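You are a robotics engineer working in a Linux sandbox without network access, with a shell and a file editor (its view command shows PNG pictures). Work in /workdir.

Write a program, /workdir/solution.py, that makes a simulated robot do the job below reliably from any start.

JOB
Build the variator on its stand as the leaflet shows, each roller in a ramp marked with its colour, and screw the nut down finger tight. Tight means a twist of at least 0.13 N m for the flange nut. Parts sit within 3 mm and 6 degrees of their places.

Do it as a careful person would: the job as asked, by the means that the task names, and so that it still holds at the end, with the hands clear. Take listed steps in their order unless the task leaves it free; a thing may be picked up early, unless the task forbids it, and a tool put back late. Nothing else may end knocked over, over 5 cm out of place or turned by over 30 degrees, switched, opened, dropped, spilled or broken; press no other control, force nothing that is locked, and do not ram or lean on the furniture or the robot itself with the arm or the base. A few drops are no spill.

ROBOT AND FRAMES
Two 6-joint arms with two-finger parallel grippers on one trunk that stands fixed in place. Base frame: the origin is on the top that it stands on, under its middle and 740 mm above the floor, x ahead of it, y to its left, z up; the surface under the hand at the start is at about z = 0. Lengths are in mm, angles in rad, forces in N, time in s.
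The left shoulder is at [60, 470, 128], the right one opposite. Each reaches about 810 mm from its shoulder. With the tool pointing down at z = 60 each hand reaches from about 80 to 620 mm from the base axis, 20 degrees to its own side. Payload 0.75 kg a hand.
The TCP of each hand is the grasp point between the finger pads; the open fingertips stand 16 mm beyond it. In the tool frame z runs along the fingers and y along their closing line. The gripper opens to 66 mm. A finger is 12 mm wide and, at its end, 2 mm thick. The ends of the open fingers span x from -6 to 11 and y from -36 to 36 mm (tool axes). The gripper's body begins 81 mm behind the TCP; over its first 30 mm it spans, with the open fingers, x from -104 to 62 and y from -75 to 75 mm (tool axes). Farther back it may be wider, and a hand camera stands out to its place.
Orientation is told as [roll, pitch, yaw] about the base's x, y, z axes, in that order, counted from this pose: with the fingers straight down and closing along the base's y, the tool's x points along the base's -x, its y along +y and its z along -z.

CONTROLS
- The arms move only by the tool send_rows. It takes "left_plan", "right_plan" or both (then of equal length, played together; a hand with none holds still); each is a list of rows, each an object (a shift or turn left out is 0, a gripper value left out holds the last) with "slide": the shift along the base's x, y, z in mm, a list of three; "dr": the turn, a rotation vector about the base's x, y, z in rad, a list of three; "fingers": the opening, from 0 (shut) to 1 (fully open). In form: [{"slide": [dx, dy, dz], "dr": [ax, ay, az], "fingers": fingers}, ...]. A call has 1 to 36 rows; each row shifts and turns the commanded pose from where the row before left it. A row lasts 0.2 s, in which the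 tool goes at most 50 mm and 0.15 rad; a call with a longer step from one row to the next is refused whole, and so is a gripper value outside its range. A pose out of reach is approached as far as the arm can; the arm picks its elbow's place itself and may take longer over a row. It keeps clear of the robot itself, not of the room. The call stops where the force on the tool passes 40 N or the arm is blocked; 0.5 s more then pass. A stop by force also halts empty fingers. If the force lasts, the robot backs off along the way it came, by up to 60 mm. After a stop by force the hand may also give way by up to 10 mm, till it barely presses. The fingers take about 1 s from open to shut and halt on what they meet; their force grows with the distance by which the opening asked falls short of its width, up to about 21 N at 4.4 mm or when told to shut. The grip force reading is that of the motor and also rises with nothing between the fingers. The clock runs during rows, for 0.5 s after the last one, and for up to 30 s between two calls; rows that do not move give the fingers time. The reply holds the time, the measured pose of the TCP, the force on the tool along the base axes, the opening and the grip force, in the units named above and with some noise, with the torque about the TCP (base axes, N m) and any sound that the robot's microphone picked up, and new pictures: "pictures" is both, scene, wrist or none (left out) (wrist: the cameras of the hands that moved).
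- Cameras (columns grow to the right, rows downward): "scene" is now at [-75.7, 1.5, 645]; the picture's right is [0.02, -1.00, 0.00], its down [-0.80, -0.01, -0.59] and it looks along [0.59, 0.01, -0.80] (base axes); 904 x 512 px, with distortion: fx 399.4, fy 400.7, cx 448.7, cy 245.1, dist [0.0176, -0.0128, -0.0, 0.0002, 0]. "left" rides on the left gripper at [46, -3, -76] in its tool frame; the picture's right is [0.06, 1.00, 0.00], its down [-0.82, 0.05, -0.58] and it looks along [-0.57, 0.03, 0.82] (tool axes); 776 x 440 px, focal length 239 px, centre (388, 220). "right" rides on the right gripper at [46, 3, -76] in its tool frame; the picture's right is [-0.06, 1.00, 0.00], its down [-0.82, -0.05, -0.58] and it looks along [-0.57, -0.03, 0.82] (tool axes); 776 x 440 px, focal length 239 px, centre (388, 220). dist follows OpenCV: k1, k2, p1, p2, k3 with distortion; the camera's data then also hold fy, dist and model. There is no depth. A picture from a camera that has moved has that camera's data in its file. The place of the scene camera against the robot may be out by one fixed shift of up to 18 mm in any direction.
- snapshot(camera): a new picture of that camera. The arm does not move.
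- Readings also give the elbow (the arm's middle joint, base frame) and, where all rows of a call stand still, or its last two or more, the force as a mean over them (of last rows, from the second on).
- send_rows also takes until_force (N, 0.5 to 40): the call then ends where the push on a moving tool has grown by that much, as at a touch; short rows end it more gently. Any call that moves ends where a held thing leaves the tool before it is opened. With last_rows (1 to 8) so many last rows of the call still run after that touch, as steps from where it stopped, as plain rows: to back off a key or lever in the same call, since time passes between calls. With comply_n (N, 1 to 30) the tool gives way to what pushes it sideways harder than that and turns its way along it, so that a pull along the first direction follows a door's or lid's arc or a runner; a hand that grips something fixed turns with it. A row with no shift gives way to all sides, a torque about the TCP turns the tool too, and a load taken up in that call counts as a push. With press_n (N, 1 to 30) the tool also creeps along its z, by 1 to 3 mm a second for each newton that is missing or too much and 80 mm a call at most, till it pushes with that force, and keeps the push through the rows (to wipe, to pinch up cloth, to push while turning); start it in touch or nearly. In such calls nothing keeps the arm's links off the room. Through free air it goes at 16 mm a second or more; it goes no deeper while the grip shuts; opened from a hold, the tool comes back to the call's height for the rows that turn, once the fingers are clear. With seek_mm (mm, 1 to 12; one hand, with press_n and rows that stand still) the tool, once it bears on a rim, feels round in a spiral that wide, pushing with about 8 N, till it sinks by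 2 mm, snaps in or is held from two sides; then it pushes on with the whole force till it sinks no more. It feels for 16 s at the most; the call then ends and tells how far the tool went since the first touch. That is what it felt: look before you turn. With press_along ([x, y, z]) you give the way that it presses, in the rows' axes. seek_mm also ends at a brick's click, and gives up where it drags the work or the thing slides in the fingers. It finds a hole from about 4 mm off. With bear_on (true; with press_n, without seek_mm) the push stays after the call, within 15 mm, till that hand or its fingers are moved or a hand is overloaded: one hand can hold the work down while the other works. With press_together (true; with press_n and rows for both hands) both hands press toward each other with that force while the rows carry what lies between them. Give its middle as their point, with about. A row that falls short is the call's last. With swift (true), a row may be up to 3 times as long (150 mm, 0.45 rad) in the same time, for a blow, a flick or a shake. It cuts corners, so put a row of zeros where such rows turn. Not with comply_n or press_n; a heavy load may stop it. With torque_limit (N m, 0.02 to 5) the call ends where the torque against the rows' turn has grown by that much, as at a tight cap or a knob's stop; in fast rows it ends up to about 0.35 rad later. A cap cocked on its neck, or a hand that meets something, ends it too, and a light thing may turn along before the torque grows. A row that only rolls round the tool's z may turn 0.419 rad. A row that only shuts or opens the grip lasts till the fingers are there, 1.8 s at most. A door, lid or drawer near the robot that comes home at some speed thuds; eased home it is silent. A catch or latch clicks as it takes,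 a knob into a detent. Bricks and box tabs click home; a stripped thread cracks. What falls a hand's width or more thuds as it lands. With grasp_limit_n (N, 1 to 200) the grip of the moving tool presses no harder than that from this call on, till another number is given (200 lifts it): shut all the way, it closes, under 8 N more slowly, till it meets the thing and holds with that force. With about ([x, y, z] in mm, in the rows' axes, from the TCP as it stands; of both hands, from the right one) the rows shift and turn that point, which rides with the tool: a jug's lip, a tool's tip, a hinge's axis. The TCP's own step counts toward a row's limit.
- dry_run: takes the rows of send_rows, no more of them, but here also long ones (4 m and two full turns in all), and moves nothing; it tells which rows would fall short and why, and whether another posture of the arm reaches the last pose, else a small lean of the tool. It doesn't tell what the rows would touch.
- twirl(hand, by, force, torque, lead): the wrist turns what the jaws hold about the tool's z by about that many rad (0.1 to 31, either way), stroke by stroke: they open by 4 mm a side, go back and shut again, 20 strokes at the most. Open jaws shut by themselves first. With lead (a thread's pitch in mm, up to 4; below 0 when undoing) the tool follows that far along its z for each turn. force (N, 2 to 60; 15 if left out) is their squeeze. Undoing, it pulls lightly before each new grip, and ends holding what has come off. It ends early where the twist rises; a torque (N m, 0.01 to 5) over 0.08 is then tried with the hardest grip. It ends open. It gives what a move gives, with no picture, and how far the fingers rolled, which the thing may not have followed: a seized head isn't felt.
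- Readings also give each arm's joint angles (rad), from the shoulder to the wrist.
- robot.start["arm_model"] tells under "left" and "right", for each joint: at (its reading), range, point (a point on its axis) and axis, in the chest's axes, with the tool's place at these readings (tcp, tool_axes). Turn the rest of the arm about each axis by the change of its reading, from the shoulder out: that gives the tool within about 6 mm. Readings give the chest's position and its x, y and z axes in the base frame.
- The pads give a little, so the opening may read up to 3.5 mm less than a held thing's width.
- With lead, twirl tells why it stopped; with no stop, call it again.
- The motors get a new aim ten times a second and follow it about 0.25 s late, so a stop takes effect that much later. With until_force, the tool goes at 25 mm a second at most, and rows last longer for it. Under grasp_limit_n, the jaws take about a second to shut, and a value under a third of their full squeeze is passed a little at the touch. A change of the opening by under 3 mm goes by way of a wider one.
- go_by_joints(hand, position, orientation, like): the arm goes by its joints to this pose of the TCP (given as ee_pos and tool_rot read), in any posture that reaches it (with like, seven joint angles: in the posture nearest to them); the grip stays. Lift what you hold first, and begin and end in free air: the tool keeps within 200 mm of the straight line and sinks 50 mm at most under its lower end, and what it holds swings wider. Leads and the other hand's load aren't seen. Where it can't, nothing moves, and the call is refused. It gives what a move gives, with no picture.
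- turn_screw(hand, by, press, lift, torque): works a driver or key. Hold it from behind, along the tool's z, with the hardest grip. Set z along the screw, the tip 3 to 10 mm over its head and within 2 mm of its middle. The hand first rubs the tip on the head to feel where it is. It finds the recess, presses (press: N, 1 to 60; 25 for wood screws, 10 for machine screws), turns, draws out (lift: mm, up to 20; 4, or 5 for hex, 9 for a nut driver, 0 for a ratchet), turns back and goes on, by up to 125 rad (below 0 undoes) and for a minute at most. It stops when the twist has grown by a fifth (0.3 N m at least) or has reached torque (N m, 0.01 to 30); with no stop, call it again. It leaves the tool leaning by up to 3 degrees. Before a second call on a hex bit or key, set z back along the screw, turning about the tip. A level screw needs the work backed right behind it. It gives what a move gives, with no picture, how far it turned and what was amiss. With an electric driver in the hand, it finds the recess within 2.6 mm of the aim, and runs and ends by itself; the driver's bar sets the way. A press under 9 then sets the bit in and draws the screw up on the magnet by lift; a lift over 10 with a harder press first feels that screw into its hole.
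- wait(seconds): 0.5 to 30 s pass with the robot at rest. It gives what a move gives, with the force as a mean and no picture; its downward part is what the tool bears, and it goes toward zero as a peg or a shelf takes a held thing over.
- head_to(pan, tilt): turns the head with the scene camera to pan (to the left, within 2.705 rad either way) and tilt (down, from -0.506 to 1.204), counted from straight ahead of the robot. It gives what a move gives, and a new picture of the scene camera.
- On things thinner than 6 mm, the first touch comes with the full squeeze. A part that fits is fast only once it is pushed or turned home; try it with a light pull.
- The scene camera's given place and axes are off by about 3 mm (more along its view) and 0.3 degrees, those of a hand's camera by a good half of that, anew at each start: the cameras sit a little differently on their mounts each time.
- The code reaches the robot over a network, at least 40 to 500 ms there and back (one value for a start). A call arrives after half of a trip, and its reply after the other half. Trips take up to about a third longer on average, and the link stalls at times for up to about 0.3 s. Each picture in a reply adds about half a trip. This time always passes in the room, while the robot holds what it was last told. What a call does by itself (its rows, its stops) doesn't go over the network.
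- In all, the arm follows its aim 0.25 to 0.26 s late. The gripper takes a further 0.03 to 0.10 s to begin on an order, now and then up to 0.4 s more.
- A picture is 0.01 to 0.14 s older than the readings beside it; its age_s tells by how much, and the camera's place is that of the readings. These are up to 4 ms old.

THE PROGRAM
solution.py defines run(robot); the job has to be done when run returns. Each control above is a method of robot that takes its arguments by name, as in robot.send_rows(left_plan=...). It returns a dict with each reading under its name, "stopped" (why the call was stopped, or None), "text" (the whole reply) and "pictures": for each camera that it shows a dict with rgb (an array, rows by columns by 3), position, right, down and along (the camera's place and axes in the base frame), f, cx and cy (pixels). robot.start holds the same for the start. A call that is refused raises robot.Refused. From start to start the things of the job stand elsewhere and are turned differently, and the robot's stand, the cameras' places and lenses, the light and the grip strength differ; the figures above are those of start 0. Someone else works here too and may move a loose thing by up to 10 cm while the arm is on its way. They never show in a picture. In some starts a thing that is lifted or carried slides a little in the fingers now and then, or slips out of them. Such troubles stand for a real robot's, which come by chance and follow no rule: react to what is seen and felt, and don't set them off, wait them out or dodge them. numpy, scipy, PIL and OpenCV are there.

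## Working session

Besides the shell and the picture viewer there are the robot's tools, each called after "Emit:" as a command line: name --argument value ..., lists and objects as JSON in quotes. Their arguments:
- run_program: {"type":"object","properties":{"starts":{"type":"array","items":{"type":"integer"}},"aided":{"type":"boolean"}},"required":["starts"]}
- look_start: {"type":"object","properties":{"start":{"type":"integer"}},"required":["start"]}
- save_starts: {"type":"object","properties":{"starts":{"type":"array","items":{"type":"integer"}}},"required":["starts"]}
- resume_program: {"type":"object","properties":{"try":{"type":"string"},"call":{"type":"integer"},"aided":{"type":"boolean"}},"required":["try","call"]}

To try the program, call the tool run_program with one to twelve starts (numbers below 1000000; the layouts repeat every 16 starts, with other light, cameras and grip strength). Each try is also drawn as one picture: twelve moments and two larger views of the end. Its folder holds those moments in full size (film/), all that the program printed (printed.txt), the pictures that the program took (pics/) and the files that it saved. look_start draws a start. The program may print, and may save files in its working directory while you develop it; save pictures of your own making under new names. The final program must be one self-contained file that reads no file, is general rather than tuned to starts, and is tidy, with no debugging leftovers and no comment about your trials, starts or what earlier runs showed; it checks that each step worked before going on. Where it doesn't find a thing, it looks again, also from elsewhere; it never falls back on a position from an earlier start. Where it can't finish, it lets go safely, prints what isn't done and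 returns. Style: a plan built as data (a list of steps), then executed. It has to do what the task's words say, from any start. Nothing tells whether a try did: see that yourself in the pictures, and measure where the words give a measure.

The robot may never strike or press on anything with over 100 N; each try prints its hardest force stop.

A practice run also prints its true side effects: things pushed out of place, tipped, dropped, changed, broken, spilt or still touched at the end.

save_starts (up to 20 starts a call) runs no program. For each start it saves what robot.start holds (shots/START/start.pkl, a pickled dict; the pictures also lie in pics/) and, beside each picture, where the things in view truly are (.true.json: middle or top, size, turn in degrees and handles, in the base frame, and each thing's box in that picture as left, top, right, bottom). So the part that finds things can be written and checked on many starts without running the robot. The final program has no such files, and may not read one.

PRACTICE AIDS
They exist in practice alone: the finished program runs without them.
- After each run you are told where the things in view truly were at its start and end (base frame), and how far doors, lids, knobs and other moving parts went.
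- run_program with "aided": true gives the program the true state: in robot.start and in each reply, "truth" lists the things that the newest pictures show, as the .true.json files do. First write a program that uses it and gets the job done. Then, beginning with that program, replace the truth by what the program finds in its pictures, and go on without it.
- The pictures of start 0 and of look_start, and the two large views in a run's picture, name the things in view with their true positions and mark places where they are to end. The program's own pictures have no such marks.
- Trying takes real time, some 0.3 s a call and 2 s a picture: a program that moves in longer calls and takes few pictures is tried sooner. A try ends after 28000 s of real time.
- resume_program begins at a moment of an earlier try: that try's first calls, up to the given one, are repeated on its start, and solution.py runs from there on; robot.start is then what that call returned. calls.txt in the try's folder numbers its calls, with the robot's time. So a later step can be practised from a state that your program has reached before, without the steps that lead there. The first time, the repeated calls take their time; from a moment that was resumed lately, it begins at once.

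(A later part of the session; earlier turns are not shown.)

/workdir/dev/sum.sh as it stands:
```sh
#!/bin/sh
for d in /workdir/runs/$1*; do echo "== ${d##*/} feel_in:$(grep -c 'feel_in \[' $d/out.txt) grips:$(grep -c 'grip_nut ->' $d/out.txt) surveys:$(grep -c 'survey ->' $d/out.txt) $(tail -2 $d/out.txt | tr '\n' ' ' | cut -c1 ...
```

Emit:
run_program --starts '[39,41,43,100,101,102,104,106,108,109,110,112]' --aided true

```text
start 39: the program ran to its end; ended at 715 s after 375 calls; force stops 0; side effects: none; picture: runs/024_start39/film.png
truly, at the start (base frame, mm): steel sleeve middle [171.0, -163.0, 12.0], turned -90.0 degrees; variator pulley middle [353.0, 185.0, 24.0], turned -107.0 degrees; red roller middle [301.0, -195.0, 19.0], turned 0.0 degrees; green roller middle [246.0, -195.0, 19.0], turned 0.0 degrees; red roller middle [246.0, -257.0, 19.0], turned 0.0 degrees; green roller middle [301.0, -257.0, 19.0], turned 0.0 degrees; red roller middle [301.0, -319.0, 19.0], turned 0.0 degrees; green roller middle [246.0, -319.0, 19.0], turned 0.0 degrees; ramp plate middle [425.0, -350.0, 21.0], turned 171.0 degrees; flange nut middle [418.0, -119.0, 16.0], turned 63.0 degrees; brown shorts middle [365.0, 567.0, 38.0], its own corners (two of the hem, then the upper outer ends) [[376.0, 612.0, 5.0], [246.0, 603.0, 5.0], [247.0, 498.0, 10.0], [395.0, 473.0, 6.0]], the middle of its top edge [290.0, 546.0, 5.0], 18% lying open; small yellow tub middle [345.0, 560.0, 43.0], turned -90.0 degrees; variator stand middle [295.0, -60.0, 49.0], turned -90.0 degrees; variator parts board middle [340.0, -60.0, 7.0], turned -90.0 degrees
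truly, at the end (base frame, mm): variator pulley middle [296.0, -58.0, 49.0], turned -90.0 degrees; red roller middle [296.0, -86.0, 50.0], turned -90.0 degrees; green roller middle [321.0, -72.0, 50.0], turned -30.0 degrees; red roller middle [320.0, -44.0, 50.0], turned 30.0 degrees; green roller middle [296.0, -30.0, 50.0], turned 90.0 degrees; red roller middle [272.0, -44.0, 50.0], turned 150.0 degrees; green roller middle [272.0, -73.0, 50.0], turned 30.0 degrees; ramp plate middle [296.0, -58.0, 65.0], turned 150.0 degrees; flange nut middle [296.0, -58.0, 82.0], turned 69.0 degrees; brown shorts middle [365.0, 567.0, 38.0], its own corners (two of the hem, then the upper outer ends) [[376.0, 612.0, 5.0], [246.0, 603.0, 5.0], [247.0, 498.0, 10.0], [395.0, 473.0, 6.0]], the middle of its top edge [290.0, 546.0, 5.0], 18% lying open; small yellow tub middle [345.0, 560.0, 43.0], turned -90.0 degrees; red t-shirt middle [344.0, -784.0, 53.0], its own corners (two of the hem, then the upper outer ends) [[334.0, -719.0, 6.0], [308.0, -731.0, 5.0], [345.0, -698.0, 5.0], [237.0, -763.0, 58.0]], the middle of its top edge [307.0, -817.0, 107.0], 11% lying open; large white tub middle [235.0, -790.0, 43.0], turned -90.0 degrees; green t-shirt middle [106.0, -783.0, 53.0], its own corners (two of the hem, then the upper outer ends) [[171.0, -774.0, 6.0], [160.0, -748.0, 5.0], [192.0, -785.0, 5.0], [127.0, -676.0, 58.0]], the middle of its top edge [73.0, -746.0, 107.0], 11% lying open; variator stand middle [296.0, -58.0, 49.0], turned -90.0 degrees; variator parts board middle [340.0, -59.0, 7.0], turned -90.0 degrees

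start 41: the program ran to its end; ended at 679 s after 372 calls; force stops 0; side effects: none; picture: runs/024_start41/film.png
truly, at the start (base frame, mm): steel sleeve middle [449.0, 135.0, 29.0], turned 45.0 degrees; variator pulley middle [343.0, 247.0, 24.0], turned 31.0 degrees; red roller middle [301.0, -195.0, 19.0], turned 0.0 degrees; green roller middle [246.0, -195.0, 19.0], turned 0.0 degrees; red roller middle [246.0, -257.0, 19.0], turned 0.0 degrees; green roller middle [301.0, -257.0, 19.0], turned 0.0 degrees; red roller middle [301.0, -319.0, 19.0], turned 0.0 degrees; green roller middle [246.0, -319.0, 19.0], turned 0.0 degrees; ramp plate middle [156.0, -170.0, 11.0], turned -160.0 degrees; flange nut middle [404.0, -77.0, 16.0], turned 155.0 degrees; brown shorts middle [366.0, 566.0, 38.0], its own corners (two of the hem, then the upper outer ends) [[376.0, 612.0, 5.0], [246.0, 603.0, 5.0], [248.0, 498.0, 10.0], [396.0, 473.0, 6.0]], the middle of its top edge [290.0, 546.0, 5.0], 18% lying open; small yellow tub middle [345.0, 560.0, 43.0], turned -90.0 degrees; red t-shirt middle [343.0, -784.0, 53.0], its own corners (two of the hem, then the upper outer ends) [[334.0, -719.0, 6.0], [308.0, -731.0, 5.0], [345.0, -698.0, 5.0], [237.0, -763.0, 58.0]], the middle of its top edge [306.0, -817.0, 107.0], 11% lying open; large white tub middle [235.0, -790.0, 43.0], turned -90.0 degrees
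truly, at the end (base frame, mm): steel sleeve middle [298.0, -56.0, 45.0], turned 32.0 degrees; variator pulley middle [298.0, -57.0, 49.0], turned -87.0 degrees; red roller middle [273.0, -44.0, 50.0], turned -27.0 degrees; red roller middle [322.0, -42.0, 50.0], turned 33.0 degrees; green roller middle [296.0, -29.0, 50.0], turned 93.0 degrees; ramp plate middle [297.0, -57.0, 65.0], turned 152.0 degrees; flange nut middle [297.0, -57.0, 82.0], turned -40.0 degrees; brown shorts middle [366.0, 566.0, 38.0], its own corners (two of the hem, then the upper outer ends) [[376.0, 612.0, 5.0], [246.0, 603.0, 5.0], [248.0, 498.0, 10.0], [396.0, 473.0, 6.0]], the middle of its top edge [290.0, 546.0, 5.0], 18% lying open; small yellow tub middle [345.0, 560.0, 43.0], turned -90.0 degrees; red t-shirt middle [343.0, -784.0, 53.0], its own corners (two of the hem, then the upper outer ends) [[334.0, -719.0, 6.0], [308.0, -731.0, 5.0], [345.0, -698.0, 5.0], [237.0, -763.0, 58.0]], the middle of its top edge [306.0, -817.0, 107.0], 11% lying open; large white tub middle [235.0, -790.0, 43.0], turned -90.0 degrees; green t-shirt middle [105.0, -783.0, 53.0], its own corners (two of the hem, then the upper outer ends) [[171.0, -774.0, 6.0], [159.0, -748.0, 5.0], [192.0, -785.0, 5.0], [127.0, -677.0, 58.0]], the middle of its top edge [73.0, -746.0, 107.0], 11% lying open

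start 43: the program ran to its end; ended at 728 s after 343 calls; force stops 0; side effects: none; picture: runs/024_start43/film.png
truly, at the start (base frame, mm): steel sleeve middle [357.0, 229.0, 29.0], turned 64.0 degrees; variator pulley middle [153.0, -27.0, 14.0], turned -101.0 degrees; red roller middle [301.0, -195.0, 19.0], turned 0.0 degrees; green roller middle [246.0, -195.0, 19.0], turned 0.0 degrees; red roller middle [246.0, -257.0, 19.0], turned 0.0 degrees; green roller middle [301.0, -257.0, 19.0], turned 0.0 degrees; red roller middle [301.0, -319.0, 19.0], turned 0.0 degrees; green roller middle [246.0, -319.0, 19.0], turned 0.0 degrees; ramp plate middle [416.0, -151.0, 21.0], turned -178.0 degrees; flange nut middle [405.0, -4.0, 16.0], turned -127.0 degrees; brown shorts middle [366.0, 566.0, 38.0], its own corners (two of the hem, then the upper outer ends) [[376.0, 612.0, 5.0], [246.0, 603.0, 5.0], [248.0, 498.0, 10.0], [396.0, 473.0, 6.0]], the middle of its top edge [290.0, 546.0, 5.0], 18% lying open; small yellow tub middle [345.0, 560.0, 43.0], turned -90.0 degrees; variator stand middle [295.0, -60.0, 49.0], turned -90.0 degrees; variator parts board middle [340.0, -60.0, 7.0], turned -90.0 degrees; red t-shirt middle [343.0, -784.0, 53.0], its own corners (two of the hem, then the upper outer ends) [[334.0, -719.0, 6.0], [308.0, -731.0, 5.0], [345.0, -698.0, 5.0], [237.0, -763.0, 58.0]], the middle of its top edge [306.0, -817.0, 107.0], 11% lying open
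truly, at the end (base frame, mm): steel sleeve middle [297.0, -57.0, 45.0], turned -10.0 degrees; variator pulley middle [297.0, -57.0, 49.0], turned -91.0 degrees; red roller middle [321.0, -44.0, 50.0], turned 29.0 degrees; red roller middle [296.0, -85.0, 50.0], turned 89.0 degrees; green roller middle [297.0, -29.0, 50.0], turned 89.0 degrees; ramp plate middle [297.0, -57.0, 65.0], turned 148.0 degrees; flange nut middle [297.0, -57.0, 82.0], turned -169.0 degrees; brown shorts middle [366.0, 566.0, 38.0], its own corners (two of the hem, then the upper outer ends) [[376.0, 612.0, 5.0], [246.0, 603.0, 5.0], [248.0, 498.0, 10.0], [396.0, 473.0, 6.0]], the middle of its top edge [290.0, 546.0, 5.0], 18% lying open; small yellow tub middle [345.0, 560.0, 43.0], turned -90.0 degrees; red t-shirt middle [343.0, -784.0, 53.0], its own corners (two of the hem, then the upper outer ends) [[334.0, -719.0, 6.0], [308.0, -731.0, 5.0], [345.0, -698.0, 5.0], [237.0, -763.0, 58.0]], the middle of its top edge [306.0, -817.0, 107.0], 11% lying open; large white tub middle [235.0, -790.0, 43.0], turned -90.0 degrees; green t-shirt middle [105.0, -783.0, 53.0], its own corners (two of the hem, then the upper outer ends) [[171.0, -774.0, 6.0], [159.0, -748.0, 5.0], [192.0, -785.0, 5.0], [127.0, -677.0, 58.0]], the middle of its top edge [73.0, -746.0, 107.0], 11% lying open

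start 100: the program ran to its end; ended at 686 s after 339 calls; force stops 0; side effects: none; picture: runs/024_start100/film.png
truly, at the start (base frame, mm): steel sleeve middle [430.0, -119.0, 29.0], turned -103.0 degrees; variator pulley middle [166.0, -74.0, 15.0], turned -97.0 degrees; red roller middle [301.0, -195.0, 19.0], turned 0.0 degrees; green roller middle [246.0, -195.0, 19.0], turned 0.0 degrees; red roller middle [246.0, -257.0, 19.0], turned 0.0 degrees; green roller middle [301.0, -257.0, 19.0], turned 0.0 degrees; red roller middle [301.0, -319.0, 19.0], turned 0.0 degrees; green roller middle [246.0, -319.0, 19.0], turned 0.0 degrees; ramp plate middle [408.0, -344.0, 21.0], turned 124.0 degrees; flange nut middle [258.0, 107.0, 16.0], turned -50.0 degrees; brown shorts middle [365.0, 567.0, 38.0], its own corners (two of the hem, then the upper outer ends) [[376.0, 612.0, 5.0], [246.0, 603.0, 5.0], [247.0, 498.0, 10.0], [395.0, 473.0, 6.0]], the middle of its top edge [290.0, 546.0, 5.0], 18% lying open; small yellow tub middle [345.0, 560.0, 43.0], turned -90.0 degrees; variator stand middle [295.0, -60.0, 49.0], turned -90.0 degrees
truly, at the end (base frame, mm): variator pulley middle [296.0, -58.0, 49.0], turned -88.0 degrees; ramp plate middle [296.0, -58.0, 65.0], turned 151.0 degrees; flange nut middle [296.0, -58.0, 82.0], turned -106.0 degrees; brown shorts middle [365.0, 567.0, 38.0], its own corners (two of the hem, then the upper outer ends) [[376.0, 612.0, 5.0], [246.0, 603.0, 5.0], [247.0, 498.0, 10.0], [395.0, 473.0, 6.0]], the middle of its top edge [290.0, 546.0, 5.0], 18% lying open; small yellow tub middle [345.0, 560.0, 43.0], turned -90.0 degrees; red t-shirt middle [344.0, -784.0, 53.0], its own corners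 (two of the hem, then the upper outer ends) [[334.0, -719.0, 6.0], [308.0, -731.0, 5.0], [345.0, -698.0, 5.0], [237.0, -763.0, 58.0]], the middle of its top edge [307.0, -817.0, 107.0], 11% lying open; large white tub middle [235.0, -790.0, 43.0], turned -90.0 degrees; green t-shirt middle [106.0, -783.0, 53.0], its own corners (two of the hem, then the upper outer ends) [[171.0, -774.0, 6.0], [160.0, -748.0, 5.0], [192.0, -785.0, 5.0], [127.0, -676.0, 58.0]], the middle of its top edge [73.0, -746.0, 107.0], 11% lying open; variator leaflet middle [609.0, -136.0, 133.0], turned -90.0 degrees

start 101: the program ran to its end; ended at 642 s after 343 calls; force stops 0; side effects: none; picture: runs/024_start101/film.png
truly, at the start (base frame, mm): steel sleeve middle [412.0, 72.0, 29.0], turned 121.0 degrees; variator pulley middle [267.0, 127.0, 24.0], turned 103.0 degrees; red roller middle [301.0, -195.0, 19.0], turned 0.0 degrees; green roller middle [246.0, -195.0, 19.0], turned 0.0 degrees; red roller middle [246.0, -257.0, 19.0], turned 0.0 degrees; green roller middle [301.0, -257.0, 19.0], turned 0.0 degrees; red roller middle [301.0, -319.0, 19.0], turned 0.0 degrees; green roller middle [246.0, -319.0, 19.0], turned 0.0 degrees; ramp plate middle [419.0, -247.0, 21.0], turned 151.0 degrees; flange nut middle [167.0, -123.0, 6.0], turned 12.0 degrees; variator stand middle [295.0, -60.0, 49.0], turned -90.0 degrees; variator parts board middle [340.0, -60.0, 7.0], turned -90.0 degrees; variator leaflet middle [607.0, -50.0, 133.0], turned -91.0 degrees
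truly, at the end (base frame, mm): steel sleeve middle [296.0, -58.0, 45.0], turned 75.0 degrees; variator pulley middle [296.0, -58.0, 49.0], turned 29.0 degrees; red roller middle [320.0, -45.0, 50.0], turned 29.0 degrees; green roller middle [296.0, -30.0, 50.0], turned 89.0 degrees; ramp plate middle [296.0, -58.0, 65.0], turned 149.0 degrees; flange nut middle [296.0, -58.0, 82.0], turned -48.0 degrees; brown shorts middle [365.0, 567.0, 38.0], its own corners (two of the hem, then the upper outer ends) [[376.0, 612.0, 5.0], [246.0, 603.0, 5.0], [247.0, 498.0, 10.0], [395.0, 473.0, 6.0]], the middle of its top edge [290.0, 546.0, 5.0], 18% lying open; small yellow tub middle [345.0, 560.0, 43.0], turned -90.0 degrees; red t-shirt middle [344.0, -784.0, 53.0], its own corners (two of the hem, then the upper outer ends) [[334.0, -719.0, 6.0], [308.0, -731.0, 5.0], [345.0, -698.0, 5.0], [237.0, -763.0, 58.0]], the middle of its top edge [307.0, -817.0, 107.0], 11% lying open; large white tub middle [235.0, -790.0, 43.0], turned -90.0 degrees; green t-shirt middle [106.0, -783.0, 53.0], its own corners (two of the hem, then the upper outer ends) [[171.0, -774.0, 6.0], [160.0, -748.0, 5.0], [192.0, -785.0, 5.0], [127.0, -676.0, 58.0]], the middle of its top edge [73.0, -746.0, 107.0], 11% lying open

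start 102: the program ran to its end; ended at 878 s after 430 calls; force stops 0; side effects: none; picture: runs/024_start102/film.png
truly, at the start (base frame, mm): steel sleeve middle [439.0, 91.0, 29.0], turned 66.0 degrees; variator pulley middle [239.0, 160.0, 24.0], turned 160.0 degrees; red roller middle [301.0, -195.0, 19.0], turned 0.0 degrees; green roller middle [246.0, -195.0, 19.0], turned 0.0 degrees; red roller middle [246.0, -257.0, 19.0], turned 0.0 degrees; green roller middle [301.0, -257.0, 19.0], turned 0.0 degrees; red roller middle [301.0, -319.0, 19.0], turned 0.0 degrees; green roller middle [246.0, -319.0, 19.0], turned 0.0 degrees; ramp plate middle [402.0, -270.0, 21.0], turned -90.0 degrees; flange nut middle [439.0, -183.0, 16.0], turned -19.0 degrees; variator stand middle [295.0, -60.0, 49.0], turned -90.0 degrees; variator parts board middle [340.0, -60.0, 7.0], turned -90.0 degrees; variator leaflet middle [605.0, -45.0, 133.0], turned -87.0 degrees
truly, at the end (base frame, mm): variator pulley middle [297.0, -58.0, 49.0], turned 149.0 degrees; green roller middle [297.0, -30.0, 50.0], turned 89.0 degrees; red roller middle [322.0, -44.0, 50.0], turned 29.0 degrees; red roller middle [297.0, -86.0, 50.0], turned 89.0 degrees; green roller middle [321.0, -72.0, 50.0], turned 149.0 degrees; ramp plate middle [297.0, -58.0, 65.0], turned -91.0 degrees; flange nut middle [297.0, -57.0, 82.0], turned 11.0 degrees; brown shorts middle [366.0, 566.0, 38.0], its own corners (two of the hem, then the upper outer ends) [[376.0, 612.0, 5.0], [246.0, 603.0, 5.0], [248.0, 498.0, 10.0], [396.0, 473.0, 6.0]], the middle of its top edge [290.0, 546.0, 5.0], 18% lying open; small yellow tub middle [345.0, 560.0, 43.0], turned -90.0 degrees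; red t-shirt middle [343.0, -784.0, 53.0], its own corners (two of the hem, then the upper outer ends) [[334.0, -719.0, 6.0], [308.0, -731.0, 5.0], [345.0, -698.0, 5.0], [237.0, -763.0, 58.0]], the middle of its top edge [306.0, -817.0, 107.0], 11% lying open; large white tub middle [235.0, -790.0, 43.0], turned -90.0 degrees; green t-shirt middle [105.0, -783.0, 53.0], its own corners (two of the hem, then the upper outer ends) [[171.0, -774.0, 6.0], [159.0, -748.0, 5.0], [192.0, -785.0, 5.0], [127.0, -677.0, 58.0]], the middle of its top edge [73.0, -746.0, 107.0], 11% lying open

start 104: the program ran to its end; ended at 718 s after 328 calls; force stops 0; side effects: none; picture: runs/024_start104/film.png
truly, at the start (base frame, mm): steel sleeve middle [231.0, 81.0, 29.0], turned 16.0 degrees; variator pulley middle [419.0, 201.0, 24.0], turned -171.0 degrees; red roller middle [301.0, -195.0, 19.0], turned 0.0 degrees; green roller middle [246.0, -195.0, 19.0], turned 0.0 degrees; red roller middle [246.0, -257.0, 19.0], turned 0.0 degrees; green roller middle [301.0, -257.0, 19.0], turned 0.0 degrees; red roller middle [301.0, -319.0, 19.0], turned 0.0 degrees; green roller middle [246.0, -319.0, 19.0], turned 0.0 degrees; ramp plate middle [436.0, -316.0, 21.0], turned -158.0 degrees; flange nut middle [166.0, -196.0, 6.0], turned -143.0 degrees; brown shorts middle [365.0, 567.0, 38.0], its own corners (two of the hem, then the upper outer ends) [[376.0, 612.0, 5.0], [246.0, 603.0, 5.0], [247.0, 498.0, 10.0], [395.0, 473.0, 6.0]], the middle of its top edge [290.0, 546.0, 5.0], 18% lying open; small yellow tub middle [345.0, 560.0, 43.0], turned -90.0 degrees
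truly, at the end (base frame, mm): steel sleeve middle [297.0, -57.0, 45.0], turned -4.0 degrees; variator pulley middle [297.0, -57.0, 49.0], turned 153.0 degrees; green roller middle [273.0, -72.0, 50.0], turned -147.0 degrees; green roller middle [296.0, -29.0, 50.0], turned 93.0 degrees; ramp plate middle [297.0, -57.0, 65.0], turned -88.0 degrees; flange nut middle [297.0, -57.0, 82.0], turned -168.0 degrees; brown shorts middle [365.0, 567.0, 38.0], its own corners (two of the hem, then the upper outer ends) [[376.0, 612.0, 5.0], [246.0, 603.0, 5.0], [247.0, 498.0, 10.0], [395.0, 473.0, 6.0]], the middle of its top edge [290.0, 546.0, 5.0], 18% lying open; small yellow tub middle [345.0, 560.0, 43.0], turned -90.0 degrees; red t-shirt middle [344.0, -784.0, 53.0], its own corners (two of the hem, then the upper outer ends) [[334.0, -719.0, 6.0], [308.0, -731.0, 5.0], [345.0, -698.0, 5.0], [237.0, -763.0, 58.0]], the middle of its top edge [307.0, -817.0, 107.0], 11% lying open; large white tub middle [235.0, -790.0, 43.0], turned -90.0 degrees; green t-shirt middle [106.0, -783.0, 53.0], its own corners (two of the hem, then the upper outer ends) [[171.0, -774.0, 6.0], [160.0, -748.0, 5.0], [192.0, -785.0, 5.0], [127.0, -676.0, 58.0]], the middle of its top edge [73.0, -746.0, 107.0], 11% lying open; variator stand middle [297.0, -57.0, 49.0], turned -90.0 degrees; variator parts board middle [341.0, -59.0, 7.0], turned -90.0 degrees

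start 106: the program ran to its end; ended at 767 s after 326 calls; force stops 0; side effects: none; picture: runs/024_start106/film.png
truly, at the start (base frame, mm): steel sleeve middle [437.0, 133.0, 29.0], turned -86.0 degrees; variator pulley middle [318.0, 121.0, 24.0], turned -135.0 degrees; red roller middle [301.0, -195.0, 19.0], turned 0.0 degrees; green roller middle [246.0, -195.0, 19.0], turned 0.0 degrees; red roller middle [246.0, -257.0, 19.0], turned 0.0 degrees; green roller middle [301.0, -257.0, 19.0], turned 0.0 degrees; red roller middle [301.0, -319.0, 19.0], turned 0.0 degrees; green roller middle [246.0, -319.0, 19.0], turned 0.0 degrees; ramp plate middle [423.0, -71.0, 21.0], turned -168.0 degrees; flange nut middle [175.0, -108.0, 6.0], turned 10.0 degrees; brown shorts middle [365.0, 567.0, 38.0], its own corners (two of the hem, then the upper outer ends) [[376.0, 612.0, 5.0], [246.0, 603.0, 5.0], [247.0, 498.0, 10.0], [395.0, 473.0, 6.0]], the middle of its top edge [290.0, 546.0, 5.0], 18% lying open; small yellow tub middle [345.0, 560.0, 43.0], turned -90.0 degrees; variator stand middle [295.0, -60.0, 49.0], turned -90.0 degrees; variator parts board middle [340.0, -60.0, 7.0], turned -90.0 degrees
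truly, at the end (base frame, mm): steel sleeve middle [297.0, -58.0, 45.0], turned -142.0 degrees; variator pulley middle [297.0, -57.0, 49.0], turned 151.0 degrees; green roller middle [273.0, -72.0, 50.0], turned 31.0 degrees; red roller middle [272.0, -44.0, 50.0], turned -29.0 degrees; green roller middle [321.0, -70.0, 50.0], turned -29.0 degrees; red roller middle [297.0, -85.0, 50.0], turned 91.0 degrees; green roller middle [296.0, -29.0, 50.0], turned 91.0 degrees; ramp plate middle [297.0, -58.0, 65.0], turned 150.0 degrees; flange nut middle [296.0, -57.0, 82.0], turned 13.0 degrees; brown shorts middle [365.0, 567.0, 38.0], its own corners (two of the hem, then the upper outer ends) [[376.0, 612.0, 5.0], [246.0, 603.0, 5.0], [247.0, 498.0, 10.0], [395.0, 473.0, 6.0]], the middle of its top edge [290.0, 546.0, 5.0], 18% lying open; small yellow tub middle [345.0, 560.0, 43.0], turned -90.0 degrees; red t-shirt middle [344.0, -784.0, 53.0], its own corners (two of the hem, then the upper outer ends) [[334.0, -719.0, 6.0], [308.0, -731.0, 5.0], [345.0, -698.0, 5.0], [237.0, -763.0, 58.0]], the middle of its top edge [307.0, -817.0, 107.0], 11% lying open; large white tub middle [235.0, -790.0, 43.0], turned -90.0 degrees; green t-shirt middle [106.0, -783.0, 53.0], its own corners (two of the hem, then the upper outer ends) [[171.0, -774.0, 6.0], [160.0, -748.0, 5.0], [192.0, -785.0, 5.0], [127.0, -676.0, 58.0]], the middle of its top edge [73.0, -746.0, 107.0], 11% lying open; variator stand middle [296.0, -57.0, 49.0], turned -90.0 degrees; variator parts board middle [341.0, -59.0, 7.0], turned -90.0 degrees

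start 108: the program ran to its end; ended at 661 s after 331 calls; force stops 0; side effects: none; picture: runs/024_start108/film.png
truly, at the start (base frame, mm): steel sleeve middle [434.0, 17.0, 29.0], turned -40.0 degrees; variator pulley middle [256.0, 134.0, 24.0], turned 91.0 degrees; red roller middle [301.0, -195.0, 19.0], turned 0.0 degrees; green roller middle [246.0, -195.0, 19.0], turned 0.0 degrees; red roller middle [246.0, -257.0, 19.0], turned 0.0 degrees; green roller middle [301.0, -257.0, 19.0], turned 0.0 degrees; red roller middle [301.0, -319.0, 19.0], turned 0.0 degrees; green roller middle [246.0, -319.0, 19.0], turned 0.0 degrees; ramp plate middle [426.0, -126.0, 21.0], turned 73.0 degrees; flange nut middle [158.0, -211.0, 6.0], turned -16.0 degrees; brown shorts middle [365.0, 567.0, 38.0], its own corners (two of the hem, then the upper outer ends) [[376.0, 612.0, 5.0], [246.0, 603.0, 5.0], [247.0, 498.0, 10.0], [395.0, 473.0, 6.0]], the middle of its top edge [290.0, 546.0, 5.0], 18% lying open; small yellow tub middle [345.0, 560.0, 43.0], turned -90.0 degrees; variator stand middle [295.0, -60.0, 49.0], turned -90.0 degrees; variator parts board middle [340.0, -60.0, 7.0], turned -90.0 degrees
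truly, at the end (base frame, mm): variator pulley middle [297.0, -57.0, 49.0], turned 151.0 degrees; red roller middle [272.0, -43.0, 50.0], turned -29.0 degrees; green roller middle [321.0, -70.0, 50.0], turned -29.0 degrees; ramp plate middle [297.0, -57.0, 65.0], turned 31.0 degrees; flange nut middle [296.0, -57.0, 82.0], turned -47.0 degrees; brown shorts middle [365.0, 567.0, 38.0], its own corners (two of the hem, then the upper outer ends) [[376.0, 612.0, 5.0], [246.0, 603.0, 5.0], [247.0, 498.0, 10.0], [395.0, 473.0, 6.0]], the middle of its top edge [290.0, 546.0, 5.0], 18% lying open; small yellow tub middle [345.0, 560.0, 43.0], turned -90.0 degrees; red t-shirt middle [344.0, -784.0, 53.0], its own corners (two of the hem, then the upper outer ends) [[334.0, -719.0, 6.0], [308.0, -731.0, 5.0], [345.0, -698.0, 5.0], [237.0, -763.0, 58.0]], the middle of its top edge [307.0, -817.0, 107.0], 11% lying open; large white tub middle [235.0, -790.0, 43.0], turned -90.0 degrees

start 109: the program ran to its end; ended at 642 s after 339 calls; force stops 0; side effects: none; picture: runs/024_start109/film.png
truly, at the start (base frame, mm): steel sleeve middle [404.0, 240.0, 29.0], turned 15.0 degrees; variator pulley middle [166.0, 54.0, 15.0], turned 173.0 degrees; red roller middle [301.0, -195.0, 19.0], turned 0.0 degrees; green roller middle [246.0, -195.0, 19.0], turned 0.0 degrees; red roller middle [246.0, -257.0, 19.0], turned 0.0 degrees; green roller middle [301.0, -257.0, 19.0], turned 0.0 degrees; red roller middle [301.0, -319.0, 19.0], turned 0.0 degrees; green roller middle [246.0, -319.0, 19.0], turned 0.0 degrees; ramp plate middle [262.0, -416.0, 18.0], turned 60.0 degrees; flange nut middle [442.0, -174.0, 16.0], turned -125.0 degrees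; brown shorts middle [365.0, 567.0, 38.0], its own corners (two of the hem, then the upper outer ends) [[376.0, 612.0, 5.0], [246.0, 603.0, 5.0], [247.0, 498.0, 10.0], [395.0, 473.0, 6.0]], the middle of its top edge [290.0, 546.0, 5.0], 18% lying open; small yellow tub middle [345.0, 560.0, 43.0], turned -90.0 degrees; red t-shirt middle [344.0, -784.0, 53.0], its own corners (two of the hem, then the upper outer ends) [[334.0, -719.0, 6.0], [308.0, -731.0, 5.0], [345.0, -698.0, 5.0], [237.0, -763.0, 58.0]], the middle of its top edge [307.0, -817.0, 107.0], 11% lying open
truly, at the end (base frame, mm): steel sleeve middle [296.0, -58.0, 45.0], turned -56.0 degrees; variator pulley middle [296.0, -58.0, 49.0], turned 151.0 degrees; green roller middle [296.0, -30.0, 50.0], turned 91.0 degrees; ramp plate middle [296.0, -58.0, 65.0], turned 151.0 degrees; flange nut middle [296.0, -58.0, 82.0], turned -171.0 degrees; brown shorts middle [365.0, 567.0, 38.0], its own corners (two of the hem, then the upper outer ends) [[376.0, 612.0, 5.0], [246.0, 603.0, 5.0], [247.0, 498.0, 10.0], [395.0, 473.0, 6.0]], the middle of its top edge [290.0, 546.0, 5.0], 18% lying open; small yellow tub middle [345.0, 560.0, 43.0], turned -90.0 degrees; red t-shirt middle [344.0, -784.0, 53.0], its own corners (two of the hem, then the upper outer ends) [[334.0, -719.0, 6.0], [308.0, -731.0, 5.0], [345.0, -698.0, 5.0], [237.0, -763.0, 58.0]], the middle of its top edge [307.0, -817.0, 107.0], 11% lying open; large white tub middle [235.0, -790.0, 43.0], turned -90.0 degrees; green t-shirt middle [106.0, -783.0, 53.0], its own corners (two of the hem, then the upper outer ends) [[171.0, -774.0, 6.0], [160.0, -748.0, 5.0], [192.0, -785.0, 5.0], [127.0, -676.0, 58.0]], the middle of its top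 edge [73.0, -746.0, 107.0], 11% lying open

start 110: the program ran to its end; ended at 690 s after 388 calls; force stops 0; side effects: none; picture: runs/024_start110/film.png
truly, at the start (base frame, mm): steel sleeve middle [437.0, 166.0, 29.0], turned 142.0 degrees; variator pulley middle [426.0, -151.0, 24.0], turned 179.0 degrees; red roller middle [301.0, -195.0, 19.0], turned 0.0 degrees; green roller middle [246.0, -195.0, 19.0], turned 0.0 degrees; red roller middle [246.0, -257.0, 19.0], turned 0.0 degrees; green roller middle [301.0, -257.0, 19.0], turned 0.0 degrees; red roller middle [301.0, -319.0, 19.0], turned 0.0 degrees; green roller middle [246.0, -319.0, 19.0], turned 0.0 degrees; ramp plate middle [158.0, -37.0, 11.0], turned 154.0 degrees; flange nut middle [433.0, 19.0, 16.0], turned -43.0 degrees; variator stand middle [295.0, -60.0, 49.0], turned -90.0 degrees; variator parts board middle [340.0, -60.0, 7.0], turned -90.0 degrees; variator leaflet middle [616.0, -61.0, 133.0], turned -91.0 degrees
truly, at the end (base frame, mm): variator pulley middle [296.0, -57.0, 49.0], turned 150.0 degrees; ramp plate middle [296.0, -57.0, 65.0], turned 149.0 degrees; flange nut middle [296.0, -57.0, 82.0], turned -107.0 degrees; brown shorts middle [365.0, 567.0, 38.0], its own corners (two of the hem, then the upper outer ends) [[376.0, 612.0, 5.0], [246.0, 603.0, 5.0], [247.0, 498.0, 10.0], [395.0, 473.0, 6.0]], the middle of its top edge [290.0, 546.0, 5.0], 18% lying open; small yellow tub middle [345.0, 560.0, 43.0], turned -90.0 degrees; red t-shirt middle [344.0, -784.0, 53.0], its own corners (two of the hem, then the upper outer ends) [[334.0, -719.0, 6.0], [308.0, -731.0, 5.0], [345.0, -698.0, 5.0], [237.0, -763.0, 58.0]], the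 middle of its top edge [307.0, -817.0, 107.0], 11% lying open; large white tub middle [235.0, -790.0, 43.0], turned -90.0 degrees; green t-shirt middle [106.0, -783.0, 53.0], its own corners (two of the hem, then the upper outer ends) [[171.0, -774.0, 6.0], [160.0, -748.0, 5.0], [192.0, -785.0, 5.0], [127.0, -676.0, 58.0]], the middle of its top edge [73.0, -746.0, 107.0], 11% lying open

start 112: the program ran to its end; ended at 745 s after 377 calls; force stops 0; side effects: none; picture: runs/024_start112/film.png
truly, at the start (base frame, mm): steel sleeve middle [178.0, 3.0, 12.0], turned 92.0 degrees; variator pulley middle [315.0, 184.0, 24.0], turned 58.0 degrees; red roller middle [301.0, -195.0, 19.0], turned 0.0 degrees; green roller middle [246.0, -195.0, 19.0], turned 0.0 degrees; red roller middle [246.0, -257.0, 19.0], turned 0.0 degrees; green roller middle [301.0, -257.0, 19.0], turned 0.0 degrees; red roller middle [301.0, -319.0, 19.0], turned 0.0 degrees; green roller middle [246.0, -319.0, 19.0], turned 0.0 degrees; ramp plate middle [437.0, -162.0, 21.0], turned -18.0 degrees; flange nut middle [197.0, -181.0, 6.0], turned -90.0 degrees; variator stand middle [295.0, -60.0, 49.0], turned -90.0 degrees; variator parts board middle [340.0, -60.0, 7.0], turned -90.0 degrees; variator leaflet middle [621.0, -77.0, 133.0], turned -92.0 degrees
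truly, at the end (base frame, mm): variator pulley middle [295.0, -59.0, 49.0], turned 29.0 degrees; green roller middle [271.0, -73.0, 50.0], turned 29.0 degrees; red roller middle [320.0, -45.0, 50.0], turned 29.0 degrees; red roller middle [294.0, -87.0, 50.0], turned -91.0 degrees; green roller middle [296.0, -31.0, 50.0], turned 89.0 degrees; ramp plate middle [295.0, -58.0, 65.0], turned 28.0 degrees; flange nut middle [296.0, -59.0, 82.0], turned -47.0 degrees; brown shorts middle [365.0, 567.0, 38.0], its own corners (two of the hem, then the upper outer ends) [[376.0, 612.0, 5.0], [246.0, 603.0, 5.0], [247.0, 498.0, 10.0], [395.0, 473.0, 6.0]], the middle of its top edge [290.0, 546.0, 5.0], 18% lying open; small yellow tub middle [345.0, 560.0, 43.0], turned -90.0 degrees; red t-shirt middle [344.0, -784.0, 53.0], its own corners (two of the hem, then the upper outer ends) [[334.0, -719.0, 6.0], [308.0, -731.0, 5.0], [345.0, -698.0, 5.0], [237.0, -763.0, 58.0]], the middle of its top edge [307.0, -817.0, 107.0], 11% lying open; large white tub middle [235.0, -790.0, 43.0], turned -90.0 degrees; green t-shirt middle [106.0, -783.0, 53.0], its own corners (two of the hem, then the upper outer ends) [[171.0, -774.0, 6.0], [160.0, -748.0, 5.0], [192.0, -785.0, 5.0], [127.0, -676.0, 58.0]], the middle of its top edge [73.0, -746.0, 107.0], 11% lying open
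```

```bash
cd /workdir; sh dev/sum.sh 024
```

```text
== 024_start100 feel_in:2 grips:7 surveys:1 The variator is built; the nut took 0.33 N m. cpu 27 mem 287 
== 024_start101 feel_in:0 grips:7 surveys:1 The variator is built; the nut took 0.21 N m. cpu 26 mem 288 
== 024_start102 feel_in:2 grips:7 surveys:1 The variator is built; the nut took 0.25 N m. cpu 28 mem 281 
 555 279        FAILED the green roller does not go in
== 024_start104 feel_in:4 grips:7 surveys:1 The variator is built; the nut took 0.30 N m. cpu 24 mem 288 
== 024_start106 feel_in:0 grips:7 surveys:1 The variator is built; the nut took 0.30 N m. cpu 27 mem 292 
== 024_start108 feel_in:0 grips:7 surveys:1 The variator is built; the nut took 0.25 N m. cpu 28 mem 288 
== 024_start109 feel_in:0 grips:7 surveys:1 The variator is built; the nut took 0.34 N m. cpu 24 mem 287 
== 024_start110 feel_in:5 grips:7 surveys:1 The variator is built; the nut took 0.24 N m. cpu 26 mem 287 
== 024_start112 feel_in:0 grips:7 surveys:2 The variator is built; the nut took 0.27 N m. cpu 32 mem 289 
 207  97      FAILED the pulley is no longer where it was seen
 210  98  is_mounted -> False 
== 024_start39 feel_in:0 grips:7 surveys:1 The variator is built; the nut took 0.30 N m. cpu 25 mem 291 
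== 024_start41 feel_in:3 grips:8 surveys:1 The variator is built; the nut took 0.29 N m. cpu 26 mem 277 
== 024_start43 feel_in:0 grips:7 surveys:1 The variator is built; the nut took 0.29 N m. cpu 24 mem 287 
```

```bash
cd /workdir; for s in 100 104 110 41; do echo == $s; grep -E -B4 -A3 "feel_in \[" runs/024_start$s/out.txt | grep -E "feel_in \[|lower ->|lower \[|#" | cut -c1-125 | sed 's/  */ /g' | head -22; done
```

```text
== 100
 46 17 #13 bare_stand fit[304.7 -57.4 10.1]<t0 y-0> sh1.00 n119 d [ 0. -0. 0.]
 49 19 lower [304.7 -57.4 26.6]<t0 y10> -3.00
 57 24 #14 sleeve fit[ 4.4 0.1 39.9]<t0 y45> sh0.88 n58 d [0.1 0. 0.2]
 57 24 feel_in [304.7 -57.4 26.6]<t0 y10> 46.04
 68 31 #15 sleeve fit[ 4.4 0.1 39.8]<t0 y45> sh0.91 n58 d [-0. -0. -0.1]
 68 31 feel_in [304.7 -57.4 26.6]<t0 y10> 26.97
 81 38 lower -> gap 0.4 [([296.0, -60.0, 46.0], -93.0, 0)]
== 104
 44 14 #13 bare_stand fit[298.1 -67.6 10. ]<t0 y0> sh0.98 n132 d [ 0. -0. 0.]
 55 21 lower [298.1 -67.6 26.5]<t0 y-20> -3.00
 63 26 #14 sleeve fit[ 8.3 -0.3 38.4]<t11 y75> sh0.91 n55 d [ 0.4 -0.1 0.2]
 63 26 feel_in [298.1 -67.6 26.5]<t0 y-20> 46.37
 80 35 #15 sleeve fit[ 8.8 -0.4 38.5]<t13 y75> sh0.91 n56 d [ 0.5 -0.1 0.1]
 80 35 feel_in [298.1 -67.6 26.5]<t0 y-20> 26.01
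 87 39 #16 sleeve fit[ 9.2 -0.3 38.8]<t13 y75> sh0.79 n56 d [0.4 0. 0.3]
 87 39 feel_in [298.1 -67.6 26.5]<t0 y-20> 18.86
 103 48 #17 sleeve fit[ 9.2 -0.3 38.8]<t13 y75> sh0.66 n56 d [-0. -0. 0.]
 103 48 feel_in [298.1 -67.6 26.5]<t0 y-20> 12.02
 110 51 lower -> gap 1.0 [([295.0, -59.0, 47.0], -4.0, 1)]
== 110
 91 35 #25 bare_stand fit[298.3 -52.5 10.4]<t0 y-0> sh0.94 n124 d [-0. 0. 0.1]
 92 36 lower [298.3 -52.5 26.9]<t0 y-30> -3.00
 99 41 #26 sleeve fit[ 4.1 -0. 38.6]<t1 y-270> sh0.89 n56 d [ 0.5 -0. 0.1]
 99 41 feel_in [298.3 -52.5 26.9]<t0 y-30> 43.91
 104 45 #27 sleeve fit[ 4.4 -0.1 38.8]<t2 y-270> sh0.98 n57 d [ 0.4 -0. 0.2]
 104 45 feel_in [298.3 -52.5 26.9]<t0 y-30> 35.22
 111 50 #28 sleeve fit[ 4.3 -0.1 38.7]<t2 y-270> sh0.60 n57 d [-0.1 -0. -0.1]
 111 50 feel_in [298.3 -52.5 26.9]<t0 y-30> 18.59
 121 57 #29 sleeve fit[ 4.4 -0.1 38.9]<t2 y-270> sh0.47 n57 d [0.1 0. 0.2]
 121 57 #30 sleeve fit[11.7 -0.7 47.4]<t18 y-270> sh0.52 n65 d [18.9 -0.6 13.7]
 121 57 feel_in [298.3 -52.5 26.9]<t0 y-30> 10.53
 129 62 lower -> gap 1.7 [([295.0, -60.0, 47.0], 75.0, 0)]
 379 223 #98 pulley fit[298. -51.6 34.1]<t0 y30> sh0.62 n186 d [ 0. -0. 0.1]
 383 226 lower [326.9 -60.5 54.3]<t90 y-120> -0.00
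 385 228 #99 green roller fit[ 3.1 -6.6 15.1]<t90 y90> sh0.83 n18 d [-0.1 -0.1 -0.2]
 385 228 feel_in [326.9 -60.5 54.3]<t90 y-120> 6.61
 391 232 lower -> gap 1.6 
== 41
 99 44 lower [286.6 -58.3 26.6]<t0 y-10> -3.00
 105 49 #26 sleeve fit[ 3.7 -0.1 39.3]<t0 y75> sh0.96 n56 d [-0.1 -0. 0.2]
 109 52 #27 sleeve fit[ 3.5 -0.1 39.4]<t0 y75> sh0.95 n57 d [-0.2 -0. 0.2]
 109 52 feel_in [286.6 -58.3 26.6]<t0 y-10> 33.19
 114 56 #28 sleeve fit[ 3.4 -0.1 39.5]<t0 y75> sh0.81 n57 d [-0.1 0. 0. ]
 114 56 feel_in [286.6 -58.3 26.6]<t0 y-10> 23.23
 123 61 lower -> gap 0.2 [([295.0, -60.0, 45.0], 33.0, 0)]
 391 221 #100 pulley fit[287.1 -57.5 33.8]<t0 y33> sh0.86 n236 d [-0. 0. 0.]
 398 226 lower [310.4 -76.7 53.4]<t90 y63> -0.00
 399 228 #101 green roller fit[ 2.1 -6.5 15.9]<t90 y90> sh0.67 n18 d [-0. -0. 0.2]
 399 228 feel_in [310.4 -76.7 53.4]<t90 y63> 5.95
 402 230 lower -> gap 2.6 
```

```bash
cd /workdir; awk '$1>=470 && $1<=600' runs/024_start102/out.txt | cut -c1-135 | sed 's/  */ /g' | head -50
```

```text
 471 238 settle -> [ 0.4 -0.3 0.7]
 471 238 lower [267. -77.9 53.1]<t90 y120> -0.00
 474 240 lower -> gap 2.0 
 477 242 set_fingers -> 22 w 22.0
 478 243 is_laid green roller 3
 480 244 #97 pulley fit[289.3 -57.7 33.5]<t0 y30> sh0.78 n380 d [-0.1 -0.2 -0. ]
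 480 244 #98 green roller fit[261.5 -65.6 49.8]<t90 y-62> sh0.90 n42 d [-0.5 -0.1 -0.1]
 480 244 is_laid -> True 
 480 244 lay_roller green roller 5
 480 244 inspect green roller [ 237.5 -319.2 18.6]
 484 245 #99 green roller fit[ 239.2 -322.8 18.7]<t90 y89> sh0.75 n44 d [ 1.7 -3.6 0.1]
 484 245 inspect -> (right [ 239.2 -322.8 18.7]<t90 y89>) 
 484 245 pick right green roller [ 239.2 -322.8 18.7]<t90 y89> [ 242.7 -316.1 33.7]<t0 y-1>
 488 247 #100 green roller fit[ 238.8 -322.4 20.1]<t90 y89> sh0.93 n42 d [-0.4 0.4 1.4]
 493 250 settle -> [-0.2 -0.1 -0.9]
 493 251 #101 green roller fit[ 238.4 -322.5 20.2]<t90 y90> sh0.89 n44 d [-0.3 -0.1 0.1]
 496 252 set_fingers -> 0 w 12.8
 497 253 #102 green roller fit[ 5.1 -6.6 16.8]<t90 y90> sh1.00 n20 d [1.1 0.1 1. ]
 504 254 #103 pulley fit[289.6 -58.1 34. ]<t0 y30> sh0.71 n201 d [ 0.3 -0.4 0.5]
 504 254 line_up 7
 504 254 #104 green roller fit[ 5.1 -6.6 16.9]<t90 y89> sh0.90 n20 d [-0. 0. 0.1]
 504 254 #105 pulley fit[289.6 -58.1 34. ]<t0 y30> sh0.72 n201 d [ 0. -0. 0.]
 507 256 settle -> [ 0.1 -0.4 -0.6]
 507 256 lower [318.4 -67.3 52.5]<t90 y-120> -0.00
 509 258 #106 green roller fit[ 5. -6.4 16.9]<t90 y90> sh0.86 n21 d [-0.1 0.2 0.1]
 509 258 feel_in [318.4 -67.3 52.5]<t90 y-120> 8.59
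 555 279 FAILED the green roller does not go in
 555 279 FAILED the green roller does not go in
 559 281 line_up 7
 559 281 #107 green roller fit[ 5. -6.4 16.6]<t90 y90> sh0.95 n21 d [-0. -0.1 -0.4]
 559 281 #108 pulley fit[289.8 -57.8 33.7]<t0 y30> sh0.74 n180 d [ 0.1 0.3 -0.3]
 567 286 settle -> [-0.4 -0.3 -0.1]
 567 286 lower [318.6 -66.8 52.5]<t90 y-120> -0.00
 569 288 #109 green roller fit[ 5.1 -6.4 16.6]<t90 y90> sh0.95 n21 d [ 0.1 0.1 -0. ]
 569 288 feel_in [318.6 -66.8 52.5]<t90 y-120> 8.05
 573 290 lower -> gap -0.1 
 575 292 set_fingers -> 22 w 22.3
 577 293 is_laid green roller 5
 579 294 #110 pulley fit[289.9 -57.6 33.7]<t0 y32> sh0.82 n385 d [ 0.2 0.2 -0. ]
 579 294 #111 green roller fit[311.7 -76.4 50.1]<t89 y64> sh0.77 n44 d [ 0.6 0. -0.1]
 579 294 is_laid -> True 
 579 294 mount ramp plate
 579 294 inspect ramp plate [ 394.7 -268.2 19.8]
 584 295 #112 ramp plate fit[ 395.6 -267.2 10.2]<t1 y29> sh0.71 n163 d [ 0.9 1. -9.6]
 584 295 inspect -> (right [ 395.6 -267.2 10.2]<t1 y29>) 
 584 295 pick right ramp plate [ 395.6 -267.2 10.2]<t1 y29> [ 398.2 -265.5 40.7]<t1 y29>
 588 297 #113 plate fit[ 395.6 -267.4 10.7]<t0 y29> sh0.79 n143 d [ 0.1 -0.2 0.5]
 592 299 settle -> [-0.2 0.6 -0.6]
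 592 300 #114 plate fit[ 395.5 -267.3 10.8]<t1 y29> sh0.71 n135 d [-0.1 0.1 0.1]
 594 301 set_fingers -> 0 w 27.1
```

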